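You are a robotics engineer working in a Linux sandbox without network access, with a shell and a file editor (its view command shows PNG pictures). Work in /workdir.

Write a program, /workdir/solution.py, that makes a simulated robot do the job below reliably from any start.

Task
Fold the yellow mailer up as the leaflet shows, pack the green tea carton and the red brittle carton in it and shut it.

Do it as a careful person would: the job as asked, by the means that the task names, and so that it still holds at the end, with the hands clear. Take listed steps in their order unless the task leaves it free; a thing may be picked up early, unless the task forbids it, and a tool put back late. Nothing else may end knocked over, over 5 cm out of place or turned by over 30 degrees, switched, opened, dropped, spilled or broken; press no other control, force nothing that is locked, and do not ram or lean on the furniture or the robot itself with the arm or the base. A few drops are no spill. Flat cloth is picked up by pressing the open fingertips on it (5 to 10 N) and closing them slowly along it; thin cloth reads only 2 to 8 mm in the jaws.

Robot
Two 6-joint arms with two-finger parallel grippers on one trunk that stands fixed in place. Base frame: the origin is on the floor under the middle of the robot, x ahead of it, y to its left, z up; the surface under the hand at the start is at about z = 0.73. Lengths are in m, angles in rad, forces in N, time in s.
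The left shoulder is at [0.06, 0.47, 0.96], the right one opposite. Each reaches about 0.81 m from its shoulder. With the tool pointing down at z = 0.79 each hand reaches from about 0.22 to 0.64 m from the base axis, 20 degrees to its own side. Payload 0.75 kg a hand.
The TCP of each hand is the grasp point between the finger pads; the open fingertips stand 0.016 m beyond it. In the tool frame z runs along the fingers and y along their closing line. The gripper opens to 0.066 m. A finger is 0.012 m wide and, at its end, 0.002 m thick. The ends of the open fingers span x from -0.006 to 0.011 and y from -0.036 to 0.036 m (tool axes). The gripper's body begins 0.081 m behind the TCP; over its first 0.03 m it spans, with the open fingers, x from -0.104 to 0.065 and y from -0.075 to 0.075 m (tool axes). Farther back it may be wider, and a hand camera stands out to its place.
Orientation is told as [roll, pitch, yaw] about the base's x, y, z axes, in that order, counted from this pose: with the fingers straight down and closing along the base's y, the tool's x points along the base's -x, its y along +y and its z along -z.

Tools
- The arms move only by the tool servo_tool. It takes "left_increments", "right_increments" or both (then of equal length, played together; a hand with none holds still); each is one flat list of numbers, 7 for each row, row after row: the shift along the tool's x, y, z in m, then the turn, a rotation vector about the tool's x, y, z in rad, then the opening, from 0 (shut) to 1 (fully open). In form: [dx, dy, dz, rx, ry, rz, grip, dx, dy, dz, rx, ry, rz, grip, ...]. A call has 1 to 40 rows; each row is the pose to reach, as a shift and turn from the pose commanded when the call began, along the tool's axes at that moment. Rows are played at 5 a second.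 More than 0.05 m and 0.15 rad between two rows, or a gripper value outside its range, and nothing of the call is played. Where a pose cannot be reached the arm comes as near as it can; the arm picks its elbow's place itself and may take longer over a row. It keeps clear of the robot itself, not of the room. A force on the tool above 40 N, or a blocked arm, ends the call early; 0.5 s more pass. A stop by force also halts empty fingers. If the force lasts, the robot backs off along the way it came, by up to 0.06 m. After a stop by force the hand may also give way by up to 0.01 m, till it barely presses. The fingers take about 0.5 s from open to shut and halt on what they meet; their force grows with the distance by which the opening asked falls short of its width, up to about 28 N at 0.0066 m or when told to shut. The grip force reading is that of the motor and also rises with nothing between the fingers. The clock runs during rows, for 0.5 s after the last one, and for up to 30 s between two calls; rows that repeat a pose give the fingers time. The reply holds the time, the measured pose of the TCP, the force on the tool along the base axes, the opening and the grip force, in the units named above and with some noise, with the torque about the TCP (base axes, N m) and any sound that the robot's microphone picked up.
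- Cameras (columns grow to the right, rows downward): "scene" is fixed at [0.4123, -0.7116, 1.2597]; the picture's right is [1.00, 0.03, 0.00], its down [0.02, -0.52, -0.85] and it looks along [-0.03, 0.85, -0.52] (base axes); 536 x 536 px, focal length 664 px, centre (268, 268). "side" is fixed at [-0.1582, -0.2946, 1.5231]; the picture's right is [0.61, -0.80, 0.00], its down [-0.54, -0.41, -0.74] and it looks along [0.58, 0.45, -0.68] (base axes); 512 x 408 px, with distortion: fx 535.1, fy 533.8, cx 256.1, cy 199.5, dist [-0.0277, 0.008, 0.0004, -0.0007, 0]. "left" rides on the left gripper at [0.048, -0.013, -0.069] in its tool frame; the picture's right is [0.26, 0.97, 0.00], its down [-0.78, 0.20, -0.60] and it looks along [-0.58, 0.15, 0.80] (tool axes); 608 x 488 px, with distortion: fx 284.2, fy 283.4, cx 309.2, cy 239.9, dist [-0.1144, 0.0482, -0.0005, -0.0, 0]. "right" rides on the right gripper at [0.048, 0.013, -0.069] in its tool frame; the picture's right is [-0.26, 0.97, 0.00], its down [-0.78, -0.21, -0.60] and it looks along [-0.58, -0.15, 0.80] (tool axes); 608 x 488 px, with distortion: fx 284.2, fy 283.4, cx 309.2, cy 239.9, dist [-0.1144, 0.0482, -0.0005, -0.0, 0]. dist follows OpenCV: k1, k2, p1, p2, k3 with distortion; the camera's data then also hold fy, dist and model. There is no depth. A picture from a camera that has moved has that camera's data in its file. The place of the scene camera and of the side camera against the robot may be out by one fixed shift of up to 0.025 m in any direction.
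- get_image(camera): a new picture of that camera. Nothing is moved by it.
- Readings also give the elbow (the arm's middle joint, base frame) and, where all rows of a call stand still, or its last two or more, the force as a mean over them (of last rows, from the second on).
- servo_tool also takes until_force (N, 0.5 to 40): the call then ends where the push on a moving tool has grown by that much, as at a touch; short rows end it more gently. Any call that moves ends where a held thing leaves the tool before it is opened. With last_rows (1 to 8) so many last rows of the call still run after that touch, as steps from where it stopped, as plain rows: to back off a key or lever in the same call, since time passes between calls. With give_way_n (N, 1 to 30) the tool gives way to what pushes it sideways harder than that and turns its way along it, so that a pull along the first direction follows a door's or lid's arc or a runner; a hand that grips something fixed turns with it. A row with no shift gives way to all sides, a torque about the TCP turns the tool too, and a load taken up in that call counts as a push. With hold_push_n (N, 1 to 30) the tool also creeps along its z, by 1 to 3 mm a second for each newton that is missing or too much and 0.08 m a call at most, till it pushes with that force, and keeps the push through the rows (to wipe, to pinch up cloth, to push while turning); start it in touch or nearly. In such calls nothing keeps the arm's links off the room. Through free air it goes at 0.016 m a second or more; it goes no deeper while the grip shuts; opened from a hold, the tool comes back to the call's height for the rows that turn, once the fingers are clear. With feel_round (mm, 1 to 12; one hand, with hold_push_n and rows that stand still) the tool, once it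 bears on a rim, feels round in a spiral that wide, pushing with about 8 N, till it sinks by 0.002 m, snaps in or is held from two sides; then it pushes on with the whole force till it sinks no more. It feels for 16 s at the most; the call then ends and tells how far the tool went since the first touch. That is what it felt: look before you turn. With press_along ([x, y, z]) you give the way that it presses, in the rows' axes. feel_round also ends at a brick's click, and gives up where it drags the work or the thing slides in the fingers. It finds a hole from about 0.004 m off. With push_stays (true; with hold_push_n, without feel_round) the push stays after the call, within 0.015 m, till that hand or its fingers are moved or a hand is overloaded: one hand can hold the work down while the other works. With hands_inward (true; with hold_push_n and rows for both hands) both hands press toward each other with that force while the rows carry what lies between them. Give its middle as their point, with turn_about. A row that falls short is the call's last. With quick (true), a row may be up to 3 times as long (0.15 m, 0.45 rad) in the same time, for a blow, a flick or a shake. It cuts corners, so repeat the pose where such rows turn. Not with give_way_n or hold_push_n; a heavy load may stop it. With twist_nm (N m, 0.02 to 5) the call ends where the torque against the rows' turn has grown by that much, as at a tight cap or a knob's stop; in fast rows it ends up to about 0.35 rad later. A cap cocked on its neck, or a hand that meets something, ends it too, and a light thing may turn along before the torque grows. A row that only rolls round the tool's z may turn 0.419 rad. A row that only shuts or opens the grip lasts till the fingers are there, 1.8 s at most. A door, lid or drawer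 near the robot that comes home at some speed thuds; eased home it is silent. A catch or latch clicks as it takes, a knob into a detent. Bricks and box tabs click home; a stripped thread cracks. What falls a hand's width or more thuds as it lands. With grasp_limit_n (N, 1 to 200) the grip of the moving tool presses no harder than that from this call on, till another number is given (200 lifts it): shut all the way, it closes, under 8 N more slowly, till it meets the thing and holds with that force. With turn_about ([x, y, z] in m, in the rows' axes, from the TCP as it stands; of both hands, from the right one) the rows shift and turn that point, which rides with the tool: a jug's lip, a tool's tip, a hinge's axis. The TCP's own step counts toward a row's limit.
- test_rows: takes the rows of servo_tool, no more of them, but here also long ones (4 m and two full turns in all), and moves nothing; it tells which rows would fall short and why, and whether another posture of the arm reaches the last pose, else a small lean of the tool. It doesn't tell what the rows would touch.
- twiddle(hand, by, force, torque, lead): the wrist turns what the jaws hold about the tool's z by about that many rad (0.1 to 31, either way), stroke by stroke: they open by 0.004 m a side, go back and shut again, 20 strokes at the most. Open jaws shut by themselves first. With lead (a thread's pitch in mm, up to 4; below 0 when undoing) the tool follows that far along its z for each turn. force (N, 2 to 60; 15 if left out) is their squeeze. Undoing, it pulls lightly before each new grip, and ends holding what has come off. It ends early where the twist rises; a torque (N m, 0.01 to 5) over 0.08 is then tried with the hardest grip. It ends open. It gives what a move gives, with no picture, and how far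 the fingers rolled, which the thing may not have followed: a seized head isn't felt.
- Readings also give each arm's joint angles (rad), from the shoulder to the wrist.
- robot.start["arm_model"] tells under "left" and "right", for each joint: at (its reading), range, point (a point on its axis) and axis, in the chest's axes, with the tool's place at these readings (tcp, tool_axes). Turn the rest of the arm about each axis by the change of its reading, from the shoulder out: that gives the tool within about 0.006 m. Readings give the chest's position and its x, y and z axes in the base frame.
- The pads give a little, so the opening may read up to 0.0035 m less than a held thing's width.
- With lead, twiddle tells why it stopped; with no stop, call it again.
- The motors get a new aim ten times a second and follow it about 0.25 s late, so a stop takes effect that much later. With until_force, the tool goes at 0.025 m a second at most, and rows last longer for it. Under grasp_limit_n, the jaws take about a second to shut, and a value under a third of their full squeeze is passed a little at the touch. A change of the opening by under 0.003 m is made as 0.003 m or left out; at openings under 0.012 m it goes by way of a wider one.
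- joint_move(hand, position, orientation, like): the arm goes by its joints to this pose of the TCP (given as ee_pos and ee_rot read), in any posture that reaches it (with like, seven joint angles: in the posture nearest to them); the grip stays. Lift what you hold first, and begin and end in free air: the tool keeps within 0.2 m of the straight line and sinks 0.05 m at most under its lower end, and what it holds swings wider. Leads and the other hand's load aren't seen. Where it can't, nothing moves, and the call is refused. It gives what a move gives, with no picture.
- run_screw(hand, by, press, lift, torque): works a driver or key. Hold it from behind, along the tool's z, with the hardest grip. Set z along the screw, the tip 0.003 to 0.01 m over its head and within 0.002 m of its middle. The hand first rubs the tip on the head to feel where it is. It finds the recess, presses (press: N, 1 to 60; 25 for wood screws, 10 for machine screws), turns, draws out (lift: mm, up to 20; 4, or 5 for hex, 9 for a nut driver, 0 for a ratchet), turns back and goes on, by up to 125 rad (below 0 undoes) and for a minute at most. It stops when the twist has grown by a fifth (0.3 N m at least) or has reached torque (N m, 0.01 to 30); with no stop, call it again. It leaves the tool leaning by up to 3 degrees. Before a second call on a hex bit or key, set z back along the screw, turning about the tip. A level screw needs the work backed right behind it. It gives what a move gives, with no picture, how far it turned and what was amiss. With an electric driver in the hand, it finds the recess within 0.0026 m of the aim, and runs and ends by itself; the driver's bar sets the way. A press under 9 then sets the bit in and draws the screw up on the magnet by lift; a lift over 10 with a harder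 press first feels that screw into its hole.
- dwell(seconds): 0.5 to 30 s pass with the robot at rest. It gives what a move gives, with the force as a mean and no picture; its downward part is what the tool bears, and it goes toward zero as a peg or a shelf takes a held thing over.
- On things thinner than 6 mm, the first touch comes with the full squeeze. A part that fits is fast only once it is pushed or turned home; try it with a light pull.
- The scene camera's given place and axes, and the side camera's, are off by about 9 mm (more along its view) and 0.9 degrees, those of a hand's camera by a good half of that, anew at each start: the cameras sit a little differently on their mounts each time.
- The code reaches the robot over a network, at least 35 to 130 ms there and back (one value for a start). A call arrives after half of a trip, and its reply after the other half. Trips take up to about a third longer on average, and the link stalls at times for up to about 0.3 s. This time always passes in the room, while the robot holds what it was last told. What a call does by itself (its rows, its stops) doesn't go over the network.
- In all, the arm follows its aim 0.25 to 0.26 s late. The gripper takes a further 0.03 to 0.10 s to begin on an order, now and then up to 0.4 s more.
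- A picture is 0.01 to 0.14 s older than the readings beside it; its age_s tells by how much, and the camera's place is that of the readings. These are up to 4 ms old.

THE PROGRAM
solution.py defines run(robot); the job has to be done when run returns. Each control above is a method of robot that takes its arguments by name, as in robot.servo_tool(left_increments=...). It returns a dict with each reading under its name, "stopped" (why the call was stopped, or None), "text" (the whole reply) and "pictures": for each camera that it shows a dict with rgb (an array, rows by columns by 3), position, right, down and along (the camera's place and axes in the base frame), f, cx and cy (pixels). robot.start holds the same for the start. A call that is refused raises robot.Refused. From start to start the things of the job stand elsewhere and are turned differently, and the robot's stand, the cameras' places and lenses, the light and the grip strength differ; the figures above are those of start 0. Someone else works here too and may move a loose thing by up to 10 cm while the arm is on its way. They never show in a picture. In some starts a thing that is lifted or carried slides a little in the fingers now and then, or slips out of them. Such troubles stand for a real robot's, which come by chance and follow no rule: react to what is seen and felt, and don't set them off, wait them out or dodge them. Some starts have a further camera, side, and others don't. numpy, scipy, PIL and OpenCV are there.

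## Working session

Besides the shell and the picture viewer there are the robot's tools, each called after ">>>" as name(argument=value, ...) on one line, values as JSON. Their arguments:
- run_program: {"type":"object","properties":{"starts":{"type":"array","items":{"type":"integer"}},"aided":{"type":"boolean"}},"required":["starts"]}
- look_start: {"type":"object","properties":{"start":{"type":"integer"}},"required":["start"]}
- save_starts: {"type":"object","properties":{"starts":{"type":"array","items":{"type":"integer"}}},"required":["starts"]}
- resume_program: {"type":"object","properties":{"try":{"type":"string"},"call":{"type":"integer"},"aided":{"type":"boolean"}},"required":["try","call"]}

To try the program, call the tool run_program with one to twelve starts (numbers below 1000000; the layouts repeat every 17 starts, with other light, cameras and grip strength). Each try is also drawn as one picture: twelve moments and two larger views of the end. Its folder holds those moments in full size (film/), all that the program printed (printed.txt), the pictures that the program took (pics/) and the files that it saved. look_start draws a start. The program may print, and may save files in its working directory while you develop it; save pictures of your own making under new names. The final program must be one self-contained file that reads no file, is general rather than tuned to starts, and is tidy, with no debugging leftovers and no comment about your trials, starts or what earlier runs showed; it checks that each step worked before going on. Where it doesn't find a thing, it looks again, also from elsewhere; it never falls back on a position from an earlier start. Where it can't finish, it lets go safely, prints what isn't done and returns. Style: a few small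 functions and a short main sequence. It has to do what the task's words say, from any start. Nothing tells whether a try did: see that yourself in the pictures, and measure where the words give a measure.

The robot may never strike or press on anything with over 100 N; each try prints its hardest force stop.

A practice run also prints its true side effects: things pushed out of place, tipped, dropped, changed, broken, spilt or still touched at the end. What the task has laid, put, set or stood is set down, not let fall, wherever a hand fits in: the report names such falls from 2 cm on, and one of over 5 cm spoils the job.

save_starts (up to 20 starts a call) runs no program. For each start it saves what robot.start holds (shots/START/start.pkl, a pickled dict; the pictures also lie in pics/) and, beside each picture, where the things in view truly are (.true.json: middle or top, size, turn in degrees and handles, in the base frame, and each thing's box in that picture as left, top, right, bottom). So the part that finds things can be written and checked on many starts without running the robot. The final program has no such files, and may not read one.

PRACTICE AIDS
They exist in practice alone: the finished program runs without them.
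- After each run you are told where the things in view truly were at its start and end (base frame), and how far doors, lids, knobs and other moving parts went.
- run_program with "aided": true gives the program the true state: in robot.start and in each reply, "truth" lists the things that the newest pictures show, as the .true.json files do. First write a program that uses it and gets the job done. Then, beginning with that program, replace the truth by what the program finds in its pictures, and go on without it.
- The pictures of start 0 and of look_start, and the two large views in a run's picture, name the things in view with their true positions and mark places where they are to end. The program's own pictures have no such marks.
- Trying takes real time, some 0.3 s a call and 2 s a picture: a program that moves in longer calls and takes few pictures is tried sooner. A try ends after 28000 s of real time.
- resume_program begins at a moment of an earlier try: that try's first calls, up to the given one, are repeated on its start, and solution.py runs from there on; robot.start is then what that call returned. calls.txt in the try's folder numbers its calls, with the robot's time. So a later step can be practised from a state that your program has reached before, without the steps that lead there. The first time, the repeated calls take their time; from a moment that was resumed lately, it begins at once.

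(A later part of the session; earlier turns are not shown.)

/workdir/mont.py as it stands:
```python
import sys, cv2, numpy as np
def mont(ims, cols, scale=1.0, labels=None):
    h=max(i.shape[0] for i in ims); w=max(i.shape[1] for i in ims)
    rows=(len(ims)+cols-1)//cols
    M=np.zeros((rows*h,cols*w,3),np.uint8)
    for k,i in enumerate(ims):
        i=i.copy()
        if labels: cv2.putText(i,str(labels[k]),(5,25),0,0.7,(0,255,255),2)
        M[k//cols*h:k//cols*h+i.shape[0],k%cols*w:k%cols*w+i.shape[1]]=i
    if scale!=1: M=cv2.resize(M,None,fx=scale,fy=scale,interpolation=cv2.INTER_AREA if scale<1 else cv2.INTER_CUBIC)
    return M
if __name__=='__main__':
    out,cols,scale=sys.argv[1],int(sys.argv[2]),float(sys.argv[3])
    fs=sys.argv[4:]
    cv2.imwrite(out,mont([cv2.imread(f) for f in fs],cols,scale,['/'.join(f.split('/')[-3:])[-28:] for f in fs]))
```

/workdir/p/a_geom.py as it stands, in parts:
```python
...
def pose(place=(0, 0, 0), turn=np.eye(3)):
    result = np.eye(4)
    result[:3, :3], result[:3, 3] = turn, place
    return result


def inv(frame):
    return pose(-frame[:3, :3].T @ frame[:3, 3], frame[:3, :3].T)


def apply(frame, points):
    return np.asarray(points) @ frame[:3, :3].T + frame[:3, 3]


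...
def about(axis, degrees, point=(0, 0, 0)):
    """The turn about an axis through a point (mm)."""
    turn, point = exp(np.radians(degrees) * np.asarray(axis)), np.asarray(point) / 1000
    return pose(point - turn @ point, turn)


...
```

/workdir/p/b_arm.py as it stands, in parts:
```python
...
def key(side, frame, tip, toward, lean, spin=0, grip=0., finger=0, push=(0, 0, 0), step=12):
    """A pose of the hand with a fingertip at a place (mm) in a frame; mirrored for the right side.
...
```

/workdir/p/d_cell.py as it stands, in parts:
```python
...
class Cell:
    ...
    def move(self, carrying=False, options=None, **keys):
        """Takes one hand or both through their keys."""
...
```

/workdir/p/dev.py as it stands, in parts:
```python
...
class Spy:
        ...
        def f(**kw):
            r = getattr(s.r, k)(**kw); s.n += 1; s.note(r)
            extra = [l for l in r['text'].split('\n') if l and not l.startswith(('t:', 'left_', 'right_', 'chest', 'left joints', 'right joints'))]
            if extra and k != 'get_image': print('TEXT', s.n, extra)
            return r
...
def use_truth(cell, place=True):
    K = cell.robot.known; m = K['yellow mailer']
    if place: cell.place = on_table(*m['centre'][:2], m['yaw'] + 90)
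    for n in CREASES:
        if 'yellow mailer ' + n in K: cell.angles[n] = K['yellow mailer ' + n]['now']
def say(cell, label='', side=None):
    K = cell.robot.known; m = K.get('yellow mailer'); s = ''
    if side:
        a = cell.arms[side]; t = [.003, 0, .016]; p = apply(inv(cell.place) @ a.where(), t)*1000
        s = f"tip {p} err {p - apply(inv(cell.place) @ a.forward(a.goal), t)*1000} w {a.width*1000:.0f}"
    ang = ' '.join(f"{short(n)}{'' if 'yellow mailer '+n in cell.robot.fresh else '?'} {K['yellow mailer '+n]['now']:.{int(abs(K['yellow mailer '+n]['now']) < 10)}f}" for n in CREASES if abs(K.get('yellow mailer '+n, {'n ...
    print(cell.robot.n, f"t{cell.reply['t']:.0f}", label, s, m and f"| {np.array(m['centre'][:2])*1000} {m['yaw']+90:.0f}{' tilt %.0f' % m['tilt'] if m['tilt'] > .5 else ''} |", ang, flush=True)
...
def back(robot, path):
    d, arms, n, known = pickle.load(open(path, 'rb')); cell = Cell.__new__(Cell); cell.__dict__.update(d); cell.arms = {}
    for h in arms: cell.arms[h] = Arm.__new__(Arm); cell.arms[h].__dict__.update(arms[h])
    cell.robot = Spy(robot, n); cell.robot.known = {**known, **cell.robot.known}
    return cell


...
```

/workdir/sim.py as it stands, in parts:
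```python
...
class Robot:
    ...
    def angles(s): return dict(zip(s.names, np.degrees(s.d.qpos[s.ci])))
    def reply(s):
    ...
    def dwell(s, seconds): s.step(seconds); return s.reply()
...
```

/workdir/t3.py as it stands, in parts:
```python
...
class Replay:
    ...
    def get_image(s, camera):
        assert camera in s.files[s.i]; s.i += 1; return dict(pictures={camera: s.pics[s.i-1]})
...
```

View /workdir/start0/pics/000_scene.png

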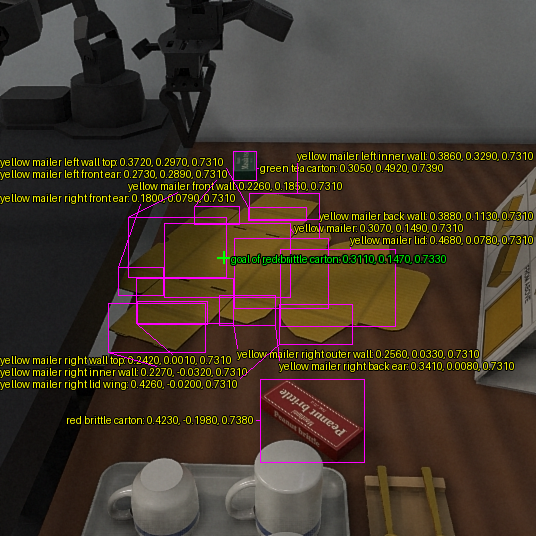

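```bash
cd /workdir && cat sim.py
```

```text
"Own rough replica of the cell, for designing motions."
import sys, pickle, numpy as np, mujoco, cv2
sys.path.insert(0, '/workdir/src')
from kin import *
from geo import start as load_start, truth as load_truth
from mont import mont
TH = 2.6; cardmu = 0.38
def rect(x0, x1, y0, y1): return [(x0, y0), (x1, y0), (x1, y1), (x0, y1)]
def sym(P): return P + [(x, -y) for x, y in P]
PAN = {'base': (None, None, None, 0, rect(-56.5, 56.5, -93.2, 93.2)),
       'front wall': ('base', (-56.5, 0), (0, 1, 0), 180, rect(-121, -56.5, -90, 90)),
       'back wall': ('base', (56.5, 0), (0, -1, 0), 180, rect(56.5, 121.5, -90, 90)),
       'lid': ('back wall', (121.5, 0), (0, -1, 0), 164, rect(121.5, 231.4, -82, 82)),
       'tuck flap': ('lid', (231.4, 0), (0, -1, 0), 155, sym([(231.4, 77.5), (269, 77.5), (279.5, 74.7), (287.2, 67), (290, 56.5)]))}
for side, s in (('left', 1), ('right', -1)):
    f = lambda P, m=1: [(m*x, s*y) for x, y in P]; ear = [(60, 90), (60, 138), (63, 142), (104, 142), (117, 117), (119, 90)]
    PAN[side+' front ear'] = ('front wall', (0, s*90), (s, 0, 0), 59, f(ear, -1))
    PAN[side+' back ear'] = ('back wall', (0, s*90), (s, 0, 0), 59, f(ear))
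    PAN[side+' outer wall'] = ('base', (0, s*93.2), (s, 0, 0), 113, f(rect(-57.5, 57.5, 93.2, 158.3)))
    PAN[side+' wall top'] = (side+' outer wall', (0, s*158.3), (s, 0, 0), 108, f(rect(-53.8, 53.8, 158.3, 165)))
    PAN[side+' inner wall'] = (side+' wall top', (0, s*165), (s, 0, 0), 108, f([(-53.8, 165), (53.8, 165), (51, 228.4), (-51, 228.4)]))
    PAN[side+' lid wing'] = ('lid', (0, s*82), (s, 0, 0), 99, f([(124.6, 82), (127.5, 95), (134.6, 108), (147.8, 122), (170, 138), (205, 138), (224, 83)]))
KP = np.array([100, 265, 227, 40, 80, 20.]); FR = np.array([.006, .011, .007, .003, .002, .004]); BI = np.array([0, -.007, .002, 0, 0, 0])
S = lambda v: ' '.join(f'{x:.6g}' for x in np.ravel(v))
def quat(R): return np.roll(Rot.from_matrix(R).as_quat(), 1)
FINGER = [(x, y, 16-h) for x, y, h in [(-1.7, 0, 0), (8.7, 0, 0), (-1.7, 2, 0), (8.7, 2, 0), (-28, 4.6, 60), (28.5, 4.6, 58), (-26, 24, 52), (26, 24, 52), (-28, 25.5, 62), (28.5, 25.5, 62),
          (-20, 6, 82), (20, 6, 82), (-20, 25.5, 82), (20, 25.5, 82), (-20, 6, 97), (20, 6, 97), (-20, 25.5, 97), (20, 25.5, 97)]]
def build(st, th, kc, mu, M=None):
    A = []; W = []; ACT = []; EQ = []; EX = []
    def panel(n):
        par, o, ax, L, P = PAN[n]; V = [(x, y, z) for x, y in P for z in (0, TH)]
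        A.append(f'<mesh name="{n}" vertex="{S(np.array(V)/1000)}"/>'); k = kc*L/1000*57.3
        if par: j = f'<joint name="{n}" pos="{S(np.r_[o, TH/2]/1000)}" axis="{S(ax)}" stiffness="{3*k}" damping="{k*0.03}" armature="2e-5" range="-1.5 3.02"/>'; pq = ''
        else: j = '<freejoint name="base"/>'; pq = f'pos="{S(M[:3, 3])}" quat="{S(quat(M[:3, :3]))}"'
        return f'<body name="{n}" {pq}>{j}<geom name="{n}" type="mesh" mesh="{n}" density="173" friction="{cardmu}" rgba="0.9 0.72 0.2 1"/>' + ''.join(panel(c) for c in PAN if PAN[c][0] == n) + '</body>'
    W.append(panel('base'))
    for side, s in (('left', 1), ('right', -1)):
        EX += [(side+' outer wall', side+' inner wall')]
        EQ.append(f'<connect name="{side} tab" site1="{side} tab" site2="{side} slot" active="false" solref="0.01 1"/>')
        W[0] = W[0].replace(f'<geom name="{side} inner wall"', f'<site name="{side} tab" pos="0 {s*.2284} .0013"/><geom name="{side} inner wall"').replace('<geom name="base"', f'<site name="{side} slot" pos="0 {s*.0865} .003"/><geom name="base"')
    for n, size, m, col in (('green tea carton', (.0525, .022, .0095), .045, '0.1 0.5 0.3'), ('red brittle carton', (.055, .021, .0085), .075, '0.7 0.1 0.1')):
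        t = th[n]; W.append(f'<body name="{n}" pos="{S([*t["centre"][:2], .73+size[2]])}" quat="{S(quat(exp([0, 0, np.radians(t["yaw"])])))}"><freejoint name="{n}"/><geom name="{n}" type="box" size="{S(size)}" mass="{m}" friction="0.38" rgba="{col} 1"/></body>')
    for f in (1, -1): A.append(f'<mesh name="finger{f}" vertex="{S(np.array(FINGER)*[1, f, 1]/1000)}"/>')
    for h in ('left', 'right'):
        k = Kin(st, h); x = ''; ct = 2 if h == 'left' else 4; col = '0.35 0.35 0.5 1' if h == 'left' else '0.5 0.35 0.35 1'
        G = lambda n, t: f'<geom name="{h} {n}" {t} rgba="{col}" friction="{mu}" priority="1" mass="0.02" contype="{ct}" conaffinity="{7-ct}"/>'
        cap = lambda n, a, b, r: G(n, f'type="capsule" fromto="{S(a)} {S(b)}" size="{r}"')
        box = lambda n, x0, x1, y0, y1, h0, h1: G(n, f'type="box" pos="{S(np.array([x0+x1, y0+y1, 32-h0-h1])/2000)}" size="{S(np.array([x1-x0, y1-y0, h1-h0])/2000)}"')
        for i in range(6):
            x += f'<body name="{h}{i}" gravcomp="1"><inertial pos="{S(k.pt[min(i+1, 5)])}" mass="{[.8, .6, .3, .3, .15, .3][i]}" diaginertia=".001 .001 .001"/><joint name="{h}{i}" pos="{S(k.pt[i])}" axis="{S(k.ax[i])}" ref="{k.at[i]}" frictionloss="{FR[i]*KP[i]}" damping="{KP[i]*0.09}" armature="{KP[i]*0.002}" solreffriction="0.004 1" solimpfriction="0.99 0.999 0.001"/>'
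            ACT.append(f'<position name="{h}{i}" joint="{h}{i}" kp="{KP[i]}"/>')
            if i == 1: x += cap('upper', k.pt[1], k.pt[2], .03)
            if i == 3: x += cap('fore', k.pt[2], k.pt[4], .03)
        sy = -13 if h == 'left' else 13
        x += f'<body name="{h} tool" pos="{S(k.T0[:3, 3])}" quat="{S(quat(k.T0[:3, :3]))}" gravcomp="1">' + box('rail', -28, 28, -75, 75, 97, 115) + box('motor', -35, 15, -20, 20, 115, 200) + box('block', -112, -35, -22, 22, 113, 155) + box('cam', 28, 65, sy-12, sy+12, 85, 110)
        for f in (1, -1): x += f'<body name="{h} f{f}" gravcomp="1"><joint name="{h} f{f}" type="slide" axis="0 {f} 0" range="0 0.033" damping="30" armature="0.3"/>' + G(f'finger{f}', f'type="mesh" mesh="finger{f}"') + '</body>'
        EQ.append(f'<joint joint1="{h} f1" joint2="{h} f-1" solref="0.004 1" solimp="0.99 0.999 0.001"/>'); EX.append((f'{h} f1', f'{h} f-1'))
        ACT.append(f'<position name="{h} grip" joint="{h} f1" kp="17000" forcerange="-56 56"/>')
        W.append(x + '</body>'*7)
    return f'''<mujoco><compiler angle="radian"/><option timestep="0.002" integrator="implicitfast" cone="elliptic" impratio="20" noslip_iterations="3"/>
<default><geom solref="0.004 1" solimp="0.98 0.995 0.001"/></default><asset>{"".join(A)}</asset>
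<worldbody><geom name="table" type="plane" pos="0 0 0.73" size="2 2 .1" friction="0.38" rgba="0.45 0.3 0.22 1"/><geom name="shelf" type="box" pos="0.02 0 0.815" size="0.14 0.6 0.018" rgba=".3 .3 .3 1"/>{"".join(W)}</worldbody>
<contact>{"".join(f'<exclude body1="{a}" body2="{b}"/>' for a, b in EX)}</contact><equality>{"".join(EQ)}</equality><actuator>{"".join(ACT)}</actuator></mujoco>'''
class Refused(Exception): pass
class Robot:
    Refused = Refused
    def __init__(s, n=9, kc=0.018, mu=1.0, yld=23.5, place=None, keep=0.56):
        s.keep = keep
        st = load_start(n); th = load_truth(n); t = th['yellow mailer']; s.yld = np.radians(yld)
        place = place or (*t['centre'][:2], t['yaw']+90)
        s.m = m = mujoco.MjModel.from_xml_string(build(st, th, kc, mu, pose([*place[:2], .73], exp([0, 0, np.radians(place[2])])))); s.d = d = mujoco.MjData(m)
        s.kin = {h: Kin(st, h) for h in ('left', 'right')}; s.names = [n for n in PAN if n != 'base']
        s.ci = np.array([m.joint(n).qposadr[0] for n in s.names]); s.qi = {h: np.array([m.joint(f'{h}{i}').qposadr[0] for i in range(6)]) for h in s.kin}
        s.ai = {h: m.actuator(h+'0').id for h in s.kin}; s.cmd = {}; s.aim = {}; s.f = {}; s.g = {}; s.gf = {}
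        for h, k in s.kin.items():
            s.aim[h] = k.at.copy(); s.f[h] = k.at.copy(); s.cmd[h] = k.T0; s.g[h] = 1.; s.gf[h] = 1.
            d.joint(h+' f1').qpos = d.joint(h+' f-1').qpos = .033
        s.rest = np.zeros((2, len(s.ci))); s.frames = []; s.every = None; s.hits = {}; s.views = [(-150, 35), (-90, 5), (180, 10)]; s.calls = 0
        s.step(0.3); s.start = dict(st, **s.reply())
    def step(s, dt):
        m, d = s.m, s.d
        for _ in range(round(dt/0.01)):
            for h in s.kin:
                s.f[h] += (s.aim[h]-s.f[h])*0.08; d.ctrl[s.ai[h]:s.ai[h]+6] = s.f[h]-BI
                s.gf[h] += np.clip(s.g[h]-s.gf[h], -.02, .02); d.ctrl[s.ai[h]+6] = s.gf[h]*.033 - (.003 if s.gf[h] < 1e-6 else 0)
            q = d.qpos[s.ci]; a = np.abs(q); fast = np.sign(q)*np.clip(s.keep*(a-.21), 0, 9); slow = np.sign(q)*np.clip(s.keep*1.17*(a-.21), 0, 9)
            R = s.rest[0]; R = np.where(q > 0, np.maximum(R, fast), np.minimum(R, np.where(fast < 0, fast, R))); R = R + np.where(q > 0, np.maximum(slow-R, 0), 0)*0.01/3.5; R = np.minimum(R, q+s.yld*1.2)
            s.rest = np.array([R, np.clip(s.rest[1], q-.0105, q+.0105)]); m.qpos_spring[s.ci] = (s.rest[0]+2*s.rest[1])/3
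            mujoco.mj_step(m, d, 5)
            for h in s.kin:
                e = m.equality(h+' tab').id
                if not d.eq_active[e] and np.linalg.norm(d.site(h+' tab').xpos-d.site(h+' slot').xpos) < .0015: d.eq_active[e] = 1; print('   click', h)
        f = np.zeros(6)
        for i, (a, b) in enumerate(d.contact.geom):
            na, nb = m.geom(a).name, m.geom(b).name; arm = [n.split()[-1] in ('upper', 'fore', 'rail', 'motor', 'block', 'cam', 'finger1', 'finger-1') for n in (na, nb)]
            if any(arm): mujoco.mj_contactForce(m, d, i, f); key = f'{na}/{nb}'; s.hits[key] = max(s.hits.get(key, 0), f[0])
        if s.every and d.time >= s.next: s.snap(); s.next = d.time + s.every - 1e-6
    def film(s, every): s.every = every; s.next = s.d.time
    def snap(s): s.frames.append((s.d.time, s.d.qpos.copy()))
    def T(s, n): b = s.d.body(n); return pose(b.xpos, b.xmat.reshape(3, 3))
    def angles(s): return dict(zip(s.names, np.degrees(s.d.qpos[s.ci])))
    def reply(s):
        d = s.d; r = dict(t=d.time, stopped=None, text='')
        for h, k in s.kin.items():
            q = d.qpos[s.qi[h]]; T = k.fk(q); r[h+'_ee_pos'] = T[:3, 3]; r[h+'_ee_rot'] = to_rpy(T[:3, :3]); r[h+'_joint angles'] = np.insert(q, 2, 0)
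            r[h+'_width'] = float(2*d.joint(h+' f1').qpos[0]); r[h+'_finger_force'] = abs(d.actuator(h+' grip').force[0])/2
            r[h+'_contact_force'] = (-np.linalg.pinv(k.jac(q).T) @ (KP*(s.f[h]-BI-q)))[:3].round(1)
        def ent(n, name, c):
            T = s.T(n); return dict(name=name, centre=(T @ np.r_[c, 1])[:3], yaw=np.degrees(np.arctan2(T[1, 0], T[0, 0])), tilt=np.degrees(np.arccos(min(1, T[2, 2]))))
        r['truth'] = [ent('base', 'yellow mailer', [0, 0, .0013])] + [ent(n, n, [0, 0, 0]) for n in ('green tea carton', 'red brittle carton')]
        r['truth'][0]['yaw'] -= 90
        r['truth'] += [dict(name='yellow mailer '+n, now=a) for n, a in s.angles().items()]
        return r
    def servo_tool(s, left_increments=None, right_increments=None, grasp_limit_n=None, **kw):
        R = {h: np.reshape(r, (-1, 7)) for h, r in (('left', left_increments), ('right', right_increments)) if r is not None}; s.calls += 1
        for h, r in R.items():
            if len(r) > 40: raise Refused('rows')
            P = [np.eye(4)] + [pose(x[:3], exp(x[3:6])) for x in r]
            for a, b in zip(P, P[1:]):
                e = diff(a, b); roll = np.linalg.norm((inv(a) @ b)[:2, 2]) < 1e-4 and np.linalg.norm(e[:3]) < 1e-4
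                if np.linalg.norm(e[:3]) > .05 or np.linalg.norm(e[3:]) > (.419 if roll else .15): raise Refused(f'step {e}')
            if grasp_limit_n: s.m.actuator(h+' grip').forcerange = np.array([-2, 2])*min(28, grasp_limit_n)
        C = dict(s.cmd)
        for i in range(len(next(iter(R.values())))):
            Q = {}
            for h, r in R.items():
                s.cmd[h] = C[h] @ pose(r[i, :3], exp(r[i, 3:6])); Q[h], e = s.kin[h].ik(s.cmd[h], s.aim[h]); s.g[h] = r[i, 6]
                if e > 1e-3: print('   SHORT', h, i, e)
            for w in (.5, 1):
                for h in R: s.aim[h] = s.aim[h] + (Q[h]-s.aim[h])*w
                s.step(.1)
        for _ in range(6): s.step(.1)
        return s.reply()
    def dwell(s, seconds): s.step(seconds); return s.reply()
    def get_image(s, camera): return dict(pictures={camera: s.start['pictures'][camera]}, truth=s.reply()['truth'], text='')
    def dump(s):
        return pickle.dumps((s.d.qpos.copy(), s.d.qvel.copy(), s.d.time, s.d.eq_active.copy(), s.rest, s.m.actuator_forcerange.copy(), s.cmd, s.aim, s.f, s.g, s.gf))
    def load(s, x):
        s.d.qpos[:], s.d.qvel[:], s.d.time, s.d.eq_active[:], s.rest, s.m.actuator_forcerange[:], s.cmd, s.aim, s.f, s.g, s.gf = pickle.loads(x); mujoco.mj_forward(s.m, s.d); s.start = dict(s.start, **s.reply())
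    def render(s, qpos, az, el, n=300, span=0.26, centre=(0, 0, 0.09)):
        m = s.m; d = mujoco.MjData(m); d.qpos[:] = qpos; mujoco.mj_kinematics(m, d); az, el = np.radians([az, el])
        u = np.array([np.cos(az)*np.cos(el), np.sin(az)*np.cos(el), np.sin(el)]); r = np.array([-np.sin(az), np.cos(az), 0]); up = np.cross(u, r)
        c = d.body('base').xpos*[1, 1, 0] + [0, 0, .73] + centre; Z = np.full((n, n), -9.); im = np.full((n, n, 3), (60, 75, 105), 'u1'); ID = np.zeros((n, n), int); k = 0
        Y, X = np.mgrid[:n, :n]
        for g in range(2, m.ngeom):
            V, F = hull(m, g); P = (V @ d.geom_xmat[g].reshape(3, 3).T + d.geom_xpos[g] - c) @ np.c_[r, -up, u]*(n/2/span) + [n/2, n/2, 0]
            for f in F:
                p = P[f]; nn = np.cross(p[1]-p[0], p[2]-p[0]); nn /= np.linalg.norm(nn)+1e-12
                if nn[2] > -1e-3: continue
                x0, y0 = np.clip(p[:, :2].min(0), 0, n).astype(int); x1, y1 = np.clip(p[:, :2].max(0)+2, 0, n).astype(int)
                if x1 <= x0 or y1 <= y0: continue
                mk = np.zeros((y1-y0, x1-x0), 'u1'); cv2.fillConvexPoly(mk, ((p[:, :2]-[x0, y0])*16).astype('i4'), 1, shift=4); sl = np.s_[y0:y1, x0:x1]
                z = np.clip(p[0, 2] - (nn[0]*(X[sl]-p[0, 0]) + nn[1]*(Y[sl]-p[0, 1]))/nn[2], p[:, 2].min(), p[:, 2].max())/1000; w = (mk > 0) & (z > Z[sl])
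                Z[sl][w] = z[w]; ID[sl][w] = g; im[sl][w] = 255*m.geom_rgba[g, 2::-1]*(0.55+0.45*abs(nn @ [.35, .55, .76]))
        im[(ID != np.roll(ID, 1, 0)) | (ID != np.roll(ID, 1, 1))] //= 2
        return im
    def sheet(s, out='v/s.png', views=None, cols=6, n=300, k=12, **kw):
        fr = s.frames if len(s.frames) <= k else [s.frames[i] for i in np.linspace(0, len(s.frames)-1, k).astype(int)]; views = views or s.views; ims = []; lab = []
        for a in range(0, len(fr), cols):
            for v in views:
                row = fr[a:a+cols]; ims += [s.render(q, *v, n=n, **kw) for t, q in row] + [np.zeros((n, n, 3), 'u1')]*(cols-len(row)); lab += [f'{t:.1f}' for t, q in row] + ['']*(cols-len(row))
        cv2.imwrite('/workdir/'+out, mont(ims, cols, 1, lab))
_H = {}
def hull(m, g):
    from scipy.spatial import ConvexHull
    if g not in _H:
        t, z = m.geom_type[g], m.geom_size[g]
        if t == 7: i = m.geom_dataid[g]; V = m.mesh_vert[m.mesh_vertadr[i]:][:m.mesh_vertnum[i]].astype(float)
        elif t == 6: V = np.array([(a, b, c) for a in (-1, 1) for b in (-1, 1) for c in (-1, 1)])*z
        else: V = np.array([(z[0]*np.cos(a), z[0]*np.sin(a), c*(z[1]+z[0]*.7)) for a in np.arange(8)*np.pi/4 for c in (-1, 1)])
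        H = ConvexHull(V); F = [f if np.cross(V[f[1]]-V[f[0]], V[f[2]]-V[f[0]]) @ e[:3] > 0 else f[::-1] for f, e in zip(H.simplices, H.equations)]; _H[g] = V, F
    return _H[g]
if __name__ == '__main__':
    import time; t = time.time(); r = Robot(); print(time.time()-t); r.step(3); print(time.time()-t, r.d.ncon); r.snap(); r.sheet(cols=1, n=400, span=.4); print(time.time()-t, r.reply()['truth'][:4])
```

View /workdir/v/s.png

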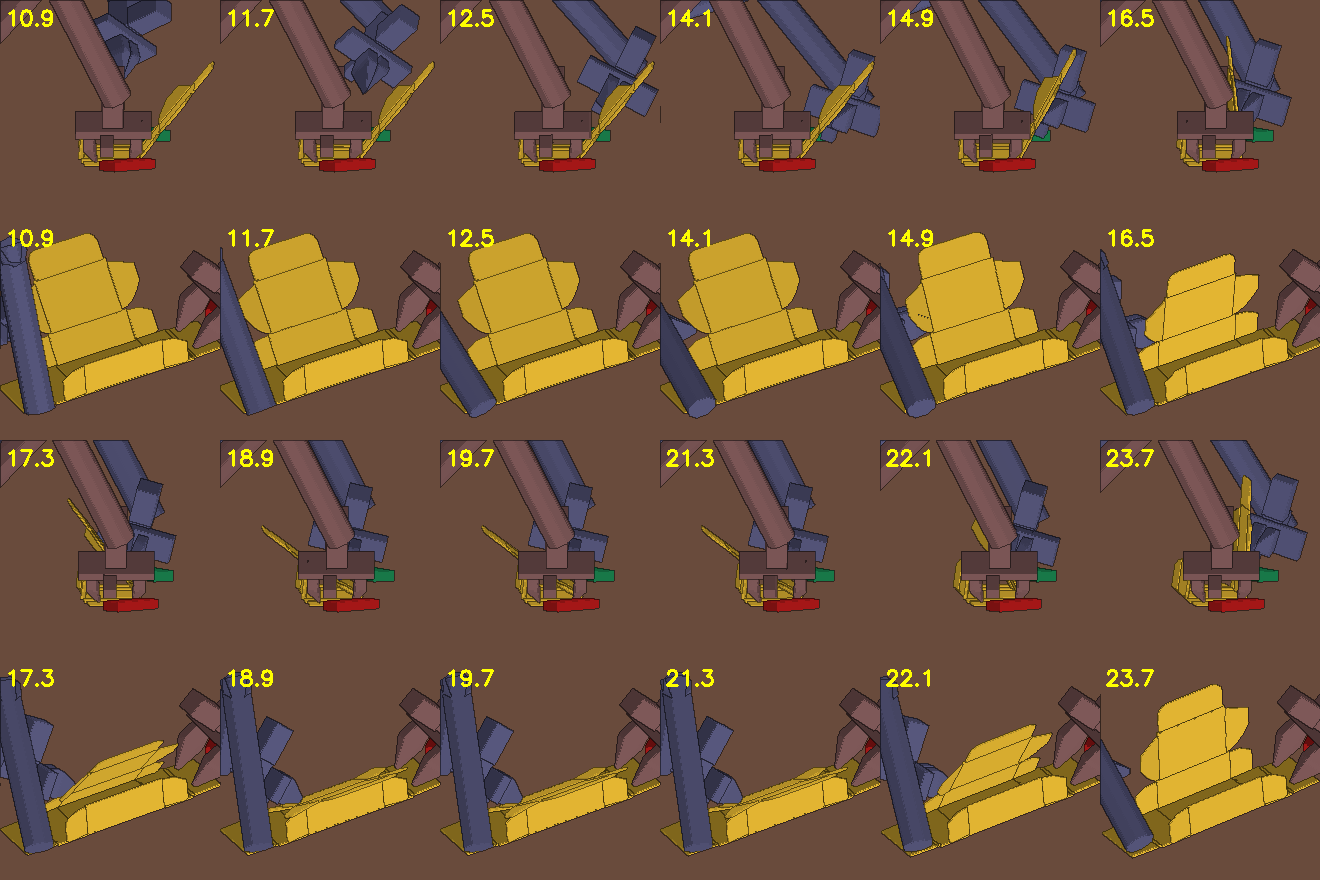

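```bash
cd /workdir && cat > p/x9.py <<'EOF'
def look(cell, label='look', cams=()):
    use_truth(cell); say(cell, label)
def contacts():
    import mujoco
    m, d = r.m, r.d; f = np.zeros(6); out = {}
    for i, (a, b) in enumerate(d.contact.geom):
        mujoco.mj_contactForce(m, d, i, f); k = m.geom(a).name + '/' + m.geom(b).name
        o = out.setdefault(k, [0, 0]); o[0] += f[0]; o[1] = o[1] + f[0]*apply(inv(cell.place), d.contact.pos[i])*1000
    print('   C', {k: (round(v[0], 1), (v[1]/v[0]).round().tolist()) for k, v in out.items() if v[0] > .3})
EOF
python3 rep.py p/x9.py "
sim.cardmu=0.5
setup(place=(.367,.12,0), FW=86,BW=55,LLW=19)
cell.move(right=press(cell, 'right', 5, 175, -90, 45, -90, 1))
cell.move(left=[key('left', cell.place, (20, 200, 130), -90, 40, -140, step=None)])
save('bw0')
def at(wall, y=68, z=-2., step=14):
    tip = swung('back wall', (np.interp(wall, (90, 125), (140, 110)), y, z), {'back wall': wall})
    return key('left', cell.place, tip, -103, np.interp(wall, (100, 160), (82, 48)), -108, step=step)
now=55
cell.move(left=[at(now + 10, 200, -35, None), at(now, 170, -22, 30), at(now, z=-16, step=20)]+[at(w) for w in np.linspace(now,130,8)])
for w in (140,150,160,170):
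    cell.move(left=[at(w)]); say(cell,str(w),'left'); contacts()
"
```

```text
4 t18 140 tip [22.9 67.6 43. ] err [ 5.2 -0.4  4.8] w -2 | [358.8 126.9] 3 | FW 86 BW 124 lid 2.4 LBE 1.3 LLW 19 RWT -2.2 RIW 2.1
   C {'table/base': (np.float64(2.8), [45.0, 67.0, -0.0]), 'table/left outer wall': (np.float64(1.3), [44.0, 103.0, -0.0]), 'table/right outer wall': (np.float64(0.3), [54.0, -83.0, -0.0]), 'table/right wall top': (np.float64(11.0), [21.0, -155.0, -0.0]), 'table/right inner wall': (np.float64(29.5), [9.0, -183.0, -0.0]), 'table/green tea carton': (np.float64(0.4), [76.0, 388.0, -0.0]), 'table/red brittle carton': (np.float64(0.7), [35.0, -304.0, -0.0]), 'back wall/left finger1': (np.float64(1.2), [21.0, 71.0, 39.0]), 'back wall/left finger-1': (np.float64(1.5), [13.0, 98.0, 47.0]), 'left back ear/left finger-1': (np.float64(0.8), [13.0, 98.0, 47.0]), 'right inner wall/right finger1': (np.float64(13.3), [-28.0, -176.0, 2.0]), 'right inner wall/right finger-1': (np.float64(27.0), [39.0, -176.0, 2.0])}
5 t19 150 tip [18.5 66.9 37.7] err [ 6.7 -1.1  6.8] w -2 | [354.6 127.6] 4 | FW 86 BW 127 lid 2.9 LBE 0.9 LLW 19 RWT -2.1 RIW 2.0
   C {'table/base': (np.float64(3.7), [40.0, 56.0, -0.0]), 'table/left outer wall': (np.float64(1.6), [38.0, 105.0, -0.0]), 'table/right outer wall': (np.float64(0.6), [52.0, -81.0, -0.0]), 'table/right wall top': (np.float64(10.7), [17.0, -153.0, -0.0]), 'table/right inner wall': (np.float64(29.3), [10.0, -183.0, -0.0]), 'table/green tea carton': (np.float64(0.4), [76.0, 388.0, -0.0]), 'table/red brittle carton': (np.float64(0.7), [35.0, -304.0, -0.0]), 'back wall/left finger1': (np.float64(4.5), [16.0, 70.0, 33.0]), 'right inner wall/right finger1': (np.float64(12.9), [-29.0, -176.0, 2.0]), 'right inner wall/right finger-1': (np.float64(26.9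), [39.0, -176.0, 2.0])}
6 t20 160 tip [13.4 65.9 30.3] err [ 6.  -2.1  7.6] w -2 | [351.1 128.2] 5 | FW 86 BW 135 lid 3.7 LLW 19 RWT -2.5 RIW 2.4
   C {'table/left outer wall': (np.float64(5.9), [32.0, 110.0, -0.0]), 'table/right wall top': (np.float64(6.5), [-54.0, -161.0, -0.0]), 'table/right inner wall': (np.float64(8.4), [-49.0, -193.0, -0.0]), 'table/green tea carton': (np.float64(0.4), [76.0, 388.0, -0.0]), 'table/red brittle carton': (np.float64(0.7), [35.0, -304.0, -0.0]), 'back wall/left finger1': (np.float64(5.6), [11.0, 70.0, 26.0]), 'right inner wall/right finger1': (np.float64(15.0), [-29.0, -176.0, 2.0])}
7 t21 170 tip [11.4 64.8 24.4] err [ 7.  -3.2 10.6] w -2 | [349.1 128.6] 6 | FW 86 BW 142 lid 3.5 LBE -2.9 LLW 19 RBE -3.0 RWT -2.1 RIW 2.0
   C {'table/left outer wall': (np.float64(7.4), [29.0, 109.0, -0.0]), 'table/right outer wall': (np.float64(2.4), [49.0, -78.0, -0.0]), 'table/right wall top': (np.float64(7.7), [-54.0, -161.0, -0.0]), 'table/right inner wall': (np.float64(10.3), [-49.0, -193.0, -0.0]), 'table/green tea carton': (np.float64(0.4), [76.0, 388.0, -0.0]), 'table/red brittle carton': (np.float64(0.7), [35.0, -304.0, -0.0]), 'base/left back ear': (np.float64(8.4), [25.0, 104.0, 2.0]), 'base/right back ear': (np.float64(8.4), [44.0, -75.0, 2.0]), 'back wall/left finger1': (np.float64(9.7), [9.0, 69.0, 21.0]), 'left back ear/left outer wall': (np.float64(2.6), [25.0, 107.0, 3.0]), 'right back ear/right outer wall': (np.float64(2.4), [45.0, -78.0, 3.0]), 'right inner wall/right finger1': (np.float64(17.4), [-29.0, -176.0, 2.0]), 'right inner wall/right finger-1': (np.float64(0.7), [38.0, -176.0, 2.0])}
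   HITS {'right inner wall/right finger1': 17.4, 'right inner wall/right finger-1': 17.8, 'left lid wing/left finger-1': 2.8, 'lid/left finger-1': 6.9, 'back wall/left finger-1': 15.1, 'left back ear/left finger-1': 3.8, 'back wall/left finger1': 9.9}
```

```bash
cd /workdir && for r in 024 025 026 027 028; do echo == $r; cut -c1-230 runs/${r}_start9/printed.txt; done
```

```text
== 024
TRIAL 1 7 4
    table [-130.6  -30.7    2. ] [-9.3 14.7 15. ]
    touch [-130.5  -30.7    1.8] [-12.7  13.8  14.6]
    load [-127.   -31.8    1.7] [-13.2  10.8  13.6]
    0 [-121.4  -32.6    1.9] [-10.3   7.4   9.6]
    4 [-116.8  -32.3    3. ] [ -0.1 -10.4  -4.4]
    12 [-115.8  -30.2    8.6] [ 0.6 -8.6 -6.4]
    44 [-94.2 -26.2  40.1] [-1.2  0.2 -4. ]
48 t95 up  | [366.  93.] -2 | BW 55 lid 0.8 LLW? 19 RFE 0.9 RBE 1.2
50 t96 rest  | [366.  93.] -2 | BW 55 lid 0.8 LLW? 19 RFE 0.9 RBE 1.2
TRIAL 4 7 4
    table [-131.1  -31.3    1.7] [-7.6 10.6 15.9]
    touch [-131.1  -31.4    1.6] [-13.4  13.4  16.9]
    load [-130.7  -31.6    1.6] [-13.2   9.6  16.6]
    0 [-122.7  -31.9    1.8] [-9.2  4.4 11.6]
    4 [-116.6  -31.3    1.9] [-1.3 -6.9 -4.6]
    12 [-116.3  -31.     9.2] [ 0.5 -8.1 -6.3]
    44 [-95.  -26.6  39.8] [-0.6  0.9 -3.9]
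58 t105 up  | [366.  93.] -3 | BW 55 lid 0.8 LLW? 19 RFE 0.9 RBE 1.2
60 t106 rest  | [366.  93.] -3 | BW 55 lid 0.8 LLW? 19 RFE 0.9 RBE 1.2
TRIAL 4 10 10
TEXT 61 ["left hand out of reach, approached as far as the arm can: row 3 (row 3: the arm would meet the robot's body; short by 0.009 m and 0.0 rad)"]
    table [-132.1  -31.9   25.5] [ 2.  -1.   3.6]
    touch [-127.4  -29.    24.9] [-2.4  3.4  3. ]
    load [-113.   -23.3   24.7] [-1.6  1.6  1.3]
    0 [-111.   -23.7   25.7] [-1.9  4.3 -0.8]
    4 [-109.4  -24.9   31.9] [ 1.2 -2.3 -4.8]
    12 [-108.7  -23.8   39.9] [ 0.4 -2.2 -5.7]
    44 [-100.6  -23.5   66.3] [-0.9 -0.4 -4.5]
68 t114 up  | [366.  93.] -3 | BW 55 lid 0.8 LLW? 19 RFE 0.9 RBE 1.2
70 t116 rest  | [366.  93.] -3 | BW 55 lid 0.8 LLW? 19 RFE 0.9 RBE 1.2
STATE pried at call 70
== 025
TRIAL 1 15 4
    table [-130.5  -30.4    1.9] [-9.  14.  13.6]
    touch [-130.2  -30.7    2. ] [-14.   15.6  15.3]
    load [-113.2  -30.7    1.8] [-15.7  10.    8. ]
    0 [-112.8  -30.8    1.8] [-13.3   4.7   9. ]
    4 [-111.5  -29.2    2. ] [-4.2 -9.3 -5.7]
    12 [-108.   -25.6    6.4] [-2.9 -7.2 -5.4]
    44 [-84.1 -17.1  36.2] [ 0.4  0.1 -3.1]
48 t95 up  | [377.  93.] -6 | FW 5.9 BW 54 lid 0.6 LLW? 19 RFE 0.9 RBE 1.2
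50 t97 rest  | [377.  93.] -6 | FW 5.9 BW 54 lid 0.6 LLW? 19 RFE 0.9 RBE 1.2
STATE pried at call 50
52 t110 over tip [ 12.8 -38.2  32.9] err [-6.6 -5.   5.1] w 66 | [378.  92.] -6 | FW 145 BW 54 lid 0.6 LFE -23 LLW? 19 RFE -23 RBE 1.2
56 t112 front  | [378.  92.] -6 | FW 84 BW 54 lid 0.6 LFE -8.4 LLW? 19 RFE -8.4 RBE 1.2
STATE front at call 56
57 t118 hold tip [   4.7 -170.7    7. ] err [-0.3  4.3  4.4] w 66 | [377.  93.] -6 | FW 84 BW 54 lid 0.6 LFE -8.4 LLW? 19 RFE -8.4 RBE 1.2
60 t137 over tip [-12.5  67.8  52.5] err [11.9 -0.2 12.8] w 0 | [366.  97.] -3 | FW? 84 BW 143 lid 5.1 LFE -8.4 LBE -14 LLW 19 RFE -8.4 RBE -14
64 t141 back  | [366.  97.] -3 | FW? 84 BW? 143 lid 1.4 LFE? -8.4 LBE -0.9 LLW 19 RFE -8.4 RBE -0.9
STATE walls at call 64
== 026
65 t147 pinch tip [-57.9 -40.3  43.5] err [-1.4  1.7  1.5] w 2 | [360.  97.] -3 | FW 89 BW 80 lid 1.1 LFE? -8.4 LBE -0.9 LLW 19 RFE -8.4 RBE -0.9
67 t160 ear over tip [-34.   54.9  29.6] err [3.9 0.2 0.6] w 0 | [360.  97.] -3 | FW 89 BW 80 lid? 1.1 LFE 153 LBE -0.9 LLW 19 RFE -8.4 RBE -0.9
68 t162 front tip [-17.9 190.5  91.5] err [ 2.4 -2.2  0.6] w 0 | [360.  97.] -3 | FW 89 BW 80 lid? 1.1 LFE 89 LBE -0.9 LLW 19 RFE -8.4 RBE -0.9
70 t173 ear over tip [64.7 81.2 33.5] err [25.9 26.5  3.9] w 0 | [358.  92.] -5 | FW 91 BW 94 lid 0.9 LFE 89 LBE 36 LWT 0.6 LLW 22 RFE -8.4 RBE -0.9 ROW 0.7
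71 t175 back tip [ 22.1 191.7  93.4] err [ 0.9 -1.1  1.4] w 0 | [344. 104.] 4 | FW 90 BW 81 lid? 0.9 LFE 89 LBE 18 LWT 0.6 LLW 19 RFE -8.4 RBE -0.9 ROW 0.5
74 t175 ears  | [344. 104.] 4 | FW 90 BW 81 lid? 0.9 LFE 89 LBE 18 LWT 0.6 LLW 19 RFE -8.4 RBE -0.9 ROW 0.5
STATE left_ears at call 74
75 t177 lifted tip [-10.4 225.4  32.3] err [ 1.6 -3.1  2.7] w 66 | [339. 102.] 5 tilt 6 | FW 89 BW 80 LFE 89 LBE 18 LWT 0.6 LLW? 19 RFE -8.4 RBE -0.9 ROW 2.4 RWT 2.1
76 t179 under tip [-11.6 168.3  31.4] err [ 0.4 -2.2  1.8] w 66 | [339. 102.] 4 tilt 6 | FW 89 BW 80 LFE 89 LBE 18 LWT 0.6 LLW? 19 RFE -8.4 RBE -0.9 ROW 2.4 RWT 2.1
77 t181 down tip [-10.9 168.3  31.2] err [ 1.1 -2.2  1.6] w 66 | [339. 100.] 4 | FW 90 BW 77 LFE 89 LBE 18 LOW 6.8 LWT 5.7 LIW 5.1 LLW 19 RFE -8.4 RBE -0.9 ROW 0.6 RWT 1.2
78 t188 up tip [ -9.5  53.1 115.2] err [2.5 1.7 1.1] w 66 | [339. 100.] 4 | FW 90 BW 41 LFE 90 LBE 91 LOW 90 LWT 24 LIW 12 LLW 19 RFE -8.4 RBE -0.9 ROW 0.6 RWT 1.2
82 t191 raised  | [339. 100.] 4 | FW 90 BW 54 LFE 89 LBE 57 LOW 45 LWT 9.8 LIW 1.4 LLW? 19 RFE -8.4 RBE -0.9 ROW 0.6 RWT 1.2 RIW 1.3
STATE left_raised at call 82
83 t195 upright tip [-8.1 82.1 80.6] err [-0.1  1.8  1.2] w 66 | [339. 100.] 4 | FW 90 BW 54 LFE 90 LBE 92 LOW 90 LWT 27 LIW 13 LLW 19 RFE -8.4 RBE -0.9 ROW 0.6 RWT 1.2 RIW? 1.3
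Traceback (most recent call last):
  File "solution.py", line 544, in run
    s5(cell, 'left'); s6(cell, 'left'); assert cell.angles['left outer wall'] > 30; s7(cell, 'left')
                                                                                    ~~^^^^^^^^^^^^^^
  File "solution.py", line 541, in s7
    roll_side(cell, side); look(cell, 'rolled'); keep(cell, side + '_done')
    ~~~~~~~~~^^^^^^^^^^^^
  File "solution.py", line 454, in roll_side
    cell.move(**{side: way}); say(cell, 'down', side)
    ~~~~~~~~~^^^^^^^^^^^^^^^
  File "solution.py", line 266, in move
    routes = {side: self.arms[side].route(way) for side, way in keys.items()}
                    ~~~~~~~~~~~~~~~~~~~~~^^^^^
  File "solution.py", line 209, in route
    raise Trouble(f'the {self.side} hand cannot reach {key.pose[:3, 3].round(3)}')
<run_path>.Trouble: the left hand cannot reach [0.3 0.2 0.8]
== 027
65 t147 pinch tip [-57.  -40.7  43.9] err [-0.5  1.3  1.9] w 2 | [361.  97.] -3 | FW 89 BW 80 lid 1.1 LFE? -8.4 LBE -0.9 LLW 19 RFE -8.4 RBE -0.9
66 t147 pinched  | [361.  97.] -3 | FW 89 BW 80 lid 1.1 LFE? -8.4 LBE -0.9 LLW 19 RFE -8.4 RBE -0.9
68 t160 ear over tip [-31.7  54.7  27. ] err [3.4 0.9 0.4] w 0 | [361.  97.] -3 | FW 89 BW 80 lid? 1.1 LFE 159 LBE -0.9 LLW 21 RFE -8.4 RBE -0.9
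69 t162 front tip [-13.4 190.9  87.9] err [ 3.3 -2.1  0.9] w 0 | [361.  97.] -3 | FW 89 BW 80 lid? 1.1 LFE 92 LBE -0.9 LLW 19 RFE -8.4 RBE -0.9
71 t173 ear over tip [37.7 52.7 17.8] err [ 0.9 -1.1  1. ] w 0 | [361.  97.] -3 | FW 89 BW 75 lid 1.0 LFE 92 LBE 151 LLW 19 RFE -8.4 RBE? -0.9
72 t176 back tip [ 19.5 192.4  80.9] err [ 0.6 -0.5  1.1] w 0 | [361.  97.] -3 | FW 89 BW 75 lid? 1.0 LFE 92 LBE 87 LLW 19 RFE -8.4 RBE -0.9
75 t176 ears  | [361.  97.] -3 | FW 89 BW 75 lid? 1.0 LFE 92 LBE 87 LLW 19 RFE -8.4 RBE -0.9
STATE left_ears at call 75
76 t178 lifted tip [-10.9 227.3  32.3] err [ 1.1 -1.2  2.6] w 66 | [355.  95.] -2 tilt 6 | FW 88 BW 75 lid 0.9 LFE 92 LBE 87 LLW? 19 RFE -8.4 RBE -0.9 ROW 2.3 RWT 1.9
77 t179 under tip [-12.  167.7  30.9] err [-0.  -2.7  1.2] w 66 | [355.  95.] -2 tilt 6 | FW 88 BW 75 lid? 0.9 LFE 92 LBE 87 LLW 19 RFE -8.4 RBE -0.9 ROW 2.3 RWT 1.9
78 t181 down tip [-11.6 167.8  30.8] err [ 0.4 -2.7  1.1] w 66 | [357.  95.] -3 | FW 90 BW 75 lid? 0.9 LFE 92 LBE 87 LOW 8.6 LWT 4.3 LIW 3.8 LLW 19 RFE -8.4 RBE -0.9 ROW 0.7 RWT 1.2
79 t188 up tip [ -8.   54.5 114.8] err [4.  3.1 0.8] w 66 | [357.  95.] -3 | FW 90 BW 75 lid 0.9 LFE 92 LBE 92 LOW 90 LWT 26 LIW 12 LLW 19 RFE -8.4 RBE? -0.9 ROW 0.7 RWT 1.2
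83 t191 raised  | [357.  95.] -3 | FW 90 BW 75 lid 0.9 LFE 92 LBE? 92 LOW 48 LWT 10 LIW 1.4 LLW 19 RFE -8.4 RBE -0.9 ROW 0.7 RWT 1.2
STATE left_raised at call 83
84 t195 upright tip [-6.9 82.7 79.7] err [1.1 2.5 0.4] w 66 | [357.  95.] -3 | FW 90 BW 75 lid 0.9 LFE 92 LBE 92 LOW 90 LWT 28 LIW 12 LLW 19 RFE -8.4 RBE? -0.9 ROW 0.7 RWT 1.2
85 t200 down tip [-6.  80.2 31.9] err [ 2.  -5.4 10.4] w 25 | [357.  95.] -3 | FW 90 BW 75 lid? 0.9 LFE 92 LBE 89 LOW 89 LWT 46 LIW 110 LLW 19 RFE -8.4 RBE -0.9 ROW 0.7 RWT 1.2
86 t202 squeeze tip [-5.7 81.2 31.3] err [ 2.3 -8.3 11.3] w 23 | [357.  95.] -3 | FW 90 BW 76 lid? 0.9 LFE 92 LBE 89 LOW 90 LWT 46 LIW 113 LLW 19 RFE -8.4 RBE -0.9 ROW 0.7 RWT 1.2
87 t204 open tip [-5.3 78.8 33.1] err [  2.7 -10.7  13.1] w 28 | [357.  95.] -3 | FW 90 BW 76 lid? 0.9 LFE 92 LBE 89 LOW 89 LWT 42 LIW 111 LLW 19 RFE -8.4 RBE -0.9 ROW 0.7 RWT 1.2
TEXT 88 ['stopped in row 4 (left hand): the held thing left the tool; the commanded pose is now the measured one']
Traceback (most recent call last):
  File "solution.py", line 545, in run
    s5(cell, 'left'); s6(cell, 'left'); assert cell.angles['left outer wall'] > 30; s7(cell, 'left')
                                                                                    ~~^^^^^^^^^^^^^^
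  File "solution.py", line 542, in s7
    roll_side(cell, side); look(cell, 'rolled'); keep(cell, side + '_done')
    ~~~~~~~~~^^^^^^^^^^^^
  File "solution.py", line 459, in roll_side
    cell.move(**{side: [Key(here @ pose((0, 0, -0.09)), 0.4, np.zeros(3), 0.02)]}); say(cell, 'out', side)
    ~~~~~~~~~^^^^^^^^^^^^^^^^^^^^^^^^^^^^^^^^^^^^^^^^^^^^^^^^^^^^^^^^^^^^^^^^^^^^^
  File "solution.py", line 277, in move
    raise Trouble(self.reply['stopped'])
<run_path>.Trouble: stopped in row 4 (left hand): the held thing left the tool; the commanded pose is now the measured one
== 028
85 t193 left FW  | [356.  95.] -3 | FW 84 BW 75 lid 0.9 LFE 92 LBE? 92 LOW 47 LWT 10 LIW 1.4 LLW 19 RFE -8.4 RBE -0.9 ROW 0.7 RWT? 1.2
86 t200 lid pinch tip [ 61.9 -69.5  70.3] err [ 2.2 -1.5 -3.9] w 2 | [328.  91.] -4 tilt 2 | FW? 84 BW 69 lid 0.5 LFE? 92 LBE? 92 LOW 47 LWT 10 LIW 1.4 LLW 19 RFE -8.4 RBE -0.9 ROW 0.5 RWT 1.2
88 t200 held  | [328.  91.] -4 tilt 1 | FW? 84 BW 69 lid 0.5 LFE? 92 LBE? 92 LOW 47 LWT 10 LIW 1.4 LLW 19 RFE -8.4 RBE -0.9 ROW 0.5 RWT 1.2
STATE left_held at call 88
89 t204 upright tip [-7.3 81.9 79.3] err [ 0.7  1.6 -0. ] w 66 | [326.  90.] -3 | FW 84 BW 67 LFE 105 LBE 95 LOW 92 LWT 26 LIW 11 LLW 19 RFE? -8.4 RBE -0.9 ROW 0.5 RWT? 1.2
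90 t211 down tip [-1.1 73.9 36.2] err [  6.9 -11.8  14.7] w 36 | [325.  90.] -4 | FW 84 BW 66 lid 1.0 LFE 92 LBE 89 LOW 89 LWT 36 LIW 105 LLW 19 RFE? -8.4 RBE -0.9 RWT? 1.2
91 t212 squeeze tip [-1.6 73.6 37.4] err [  6.4 -15.9  17.4] w 36 | [325.  90.] -4 | FW 84 BW 67 lid 1.0 LFE 92 LBE 89 LOW 89 LWT 33 LIW 108 LLW 19 RFE? -8.4 RBE -0.9 RWT? 1.2
TEXT 92 ["left hand out of reach, approached as far as the arm can: row 1 (row 1: the arm can't take that pose from this posture; short by 0.0 m and 0.07 rad)"]
92 t214 open tip [-1.7 73.3 37.8] err [  6.3 -16.2  17.8] w 36 | [325.  90.] -4 | FW 84 BW 67 lid 0.9 LFE 92 LBE 89 LOW 89 LWT 32 LIW 109 LLW 19 RFE? -8.4 RBE -0.9 RWT? 1.2
93 t216 out tip [-38.5  88.5 104.3] err [ 3.2 -1.   0.8] w 33 | [274. 111.] -2 tilt 28 | FW 84 BW 67 lid 25 LFE 92 LBE 89 LOW 89 LWT 30 LIW 109 LLW 19 RFE? -8.4 RBE -0.9 ROW 0.7 RWT? 1.2
96 t216 rolled  | [274. 111.] -2 tilt 28 | FW 84 BW 67 lid 25 LFE 92 LBE 89 LOW 89 LWT 30 LIW 109 LLW 19 RFE? -8.4 RBE -0.9 ROW 0.7 RWT? 1.2
STATE left_done at call 96
100 t220 free  | [264. 122.] -11 tilt 18 | FW 84 BW 67 lid? 25 LFE 92 LBE 89 LOW 89 LWT 29 LIW 109 LLW 19 RFE? -8.4 RBE -0.8 ROW? 0.7 RWT 2.9 RIW 2.5 RLW 2.3
```

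```bash
cd /workdir
cat > p/x10.py <<'EOF'
def look(cell, label='look', cams=('scene',)):
    for c in cams: cell.robot.get_image(camera=c)
    use_truth(cell); say(cell, label)
def run(robot):
    cell = back(robot, '/workdir/runs/025_start9/pried.state')
    slope = np.array([np.sin(np.radians(16.5)), 0, -np.cos(np.radians(16.5))])
    def at(wall, shift=(0, 0, 0), force=0., step=12):
        hinge, along = np.array([-56.5, -35, 1]), np.array([-np.cos(np.radians(wall)), 0, np.sin(np.radians(wall))])
        tip = hinge + along * 64.5 + np.interp(wall, (50, 74), (9, 17)) * (slope if wall < 74 else -along) + shift
        frame = cell.place @ pose(tip / 1000) @ about((-1, 0, 0), np.interp(wall, (60, 110), (0, 15)))
        return key('left', frame, (0, 0, 0), 0, 12, 180, 1, 1, -along * force, step)
    now = cell.angles['front wall']
    way = [at(now, (-14, 0, 30), step=20), at(now, (-12, 0, 0)), at(now, step=4)]
    way += [at(wall, force=np.interp(wall, (40, 60), (3, 0)), step=7) for wall in np.linspace(now, 74, 9)]
    way += [at(wall) for wall in np.linspace(74, 145, 6)[1:]]
    cell.move(left=way); say(cell, '145', 'left')
    for a in (160, 172, 185):
        cell.move(left=[at(a)]*8); say(cell, str(a), 'left'); print('   F', cell.reply['left_contact_force'])
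    cell.robot.dwell(seconds=12); look(cell, 'held')
    cell.move(left=[at(wall, step=20) for wall in np.linspace(185, 74, 7)] + [at(74, (-5, 0, 55), step=25)])
    look(cell, 'rest', ('scene', 'left'))
    cell.robot.dwell(seconds=30); look(cell, 'rest30', ('scene', 'left'))
EOF
./mkp p/x10.py
```

```text
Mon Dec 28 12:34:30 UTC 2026
```

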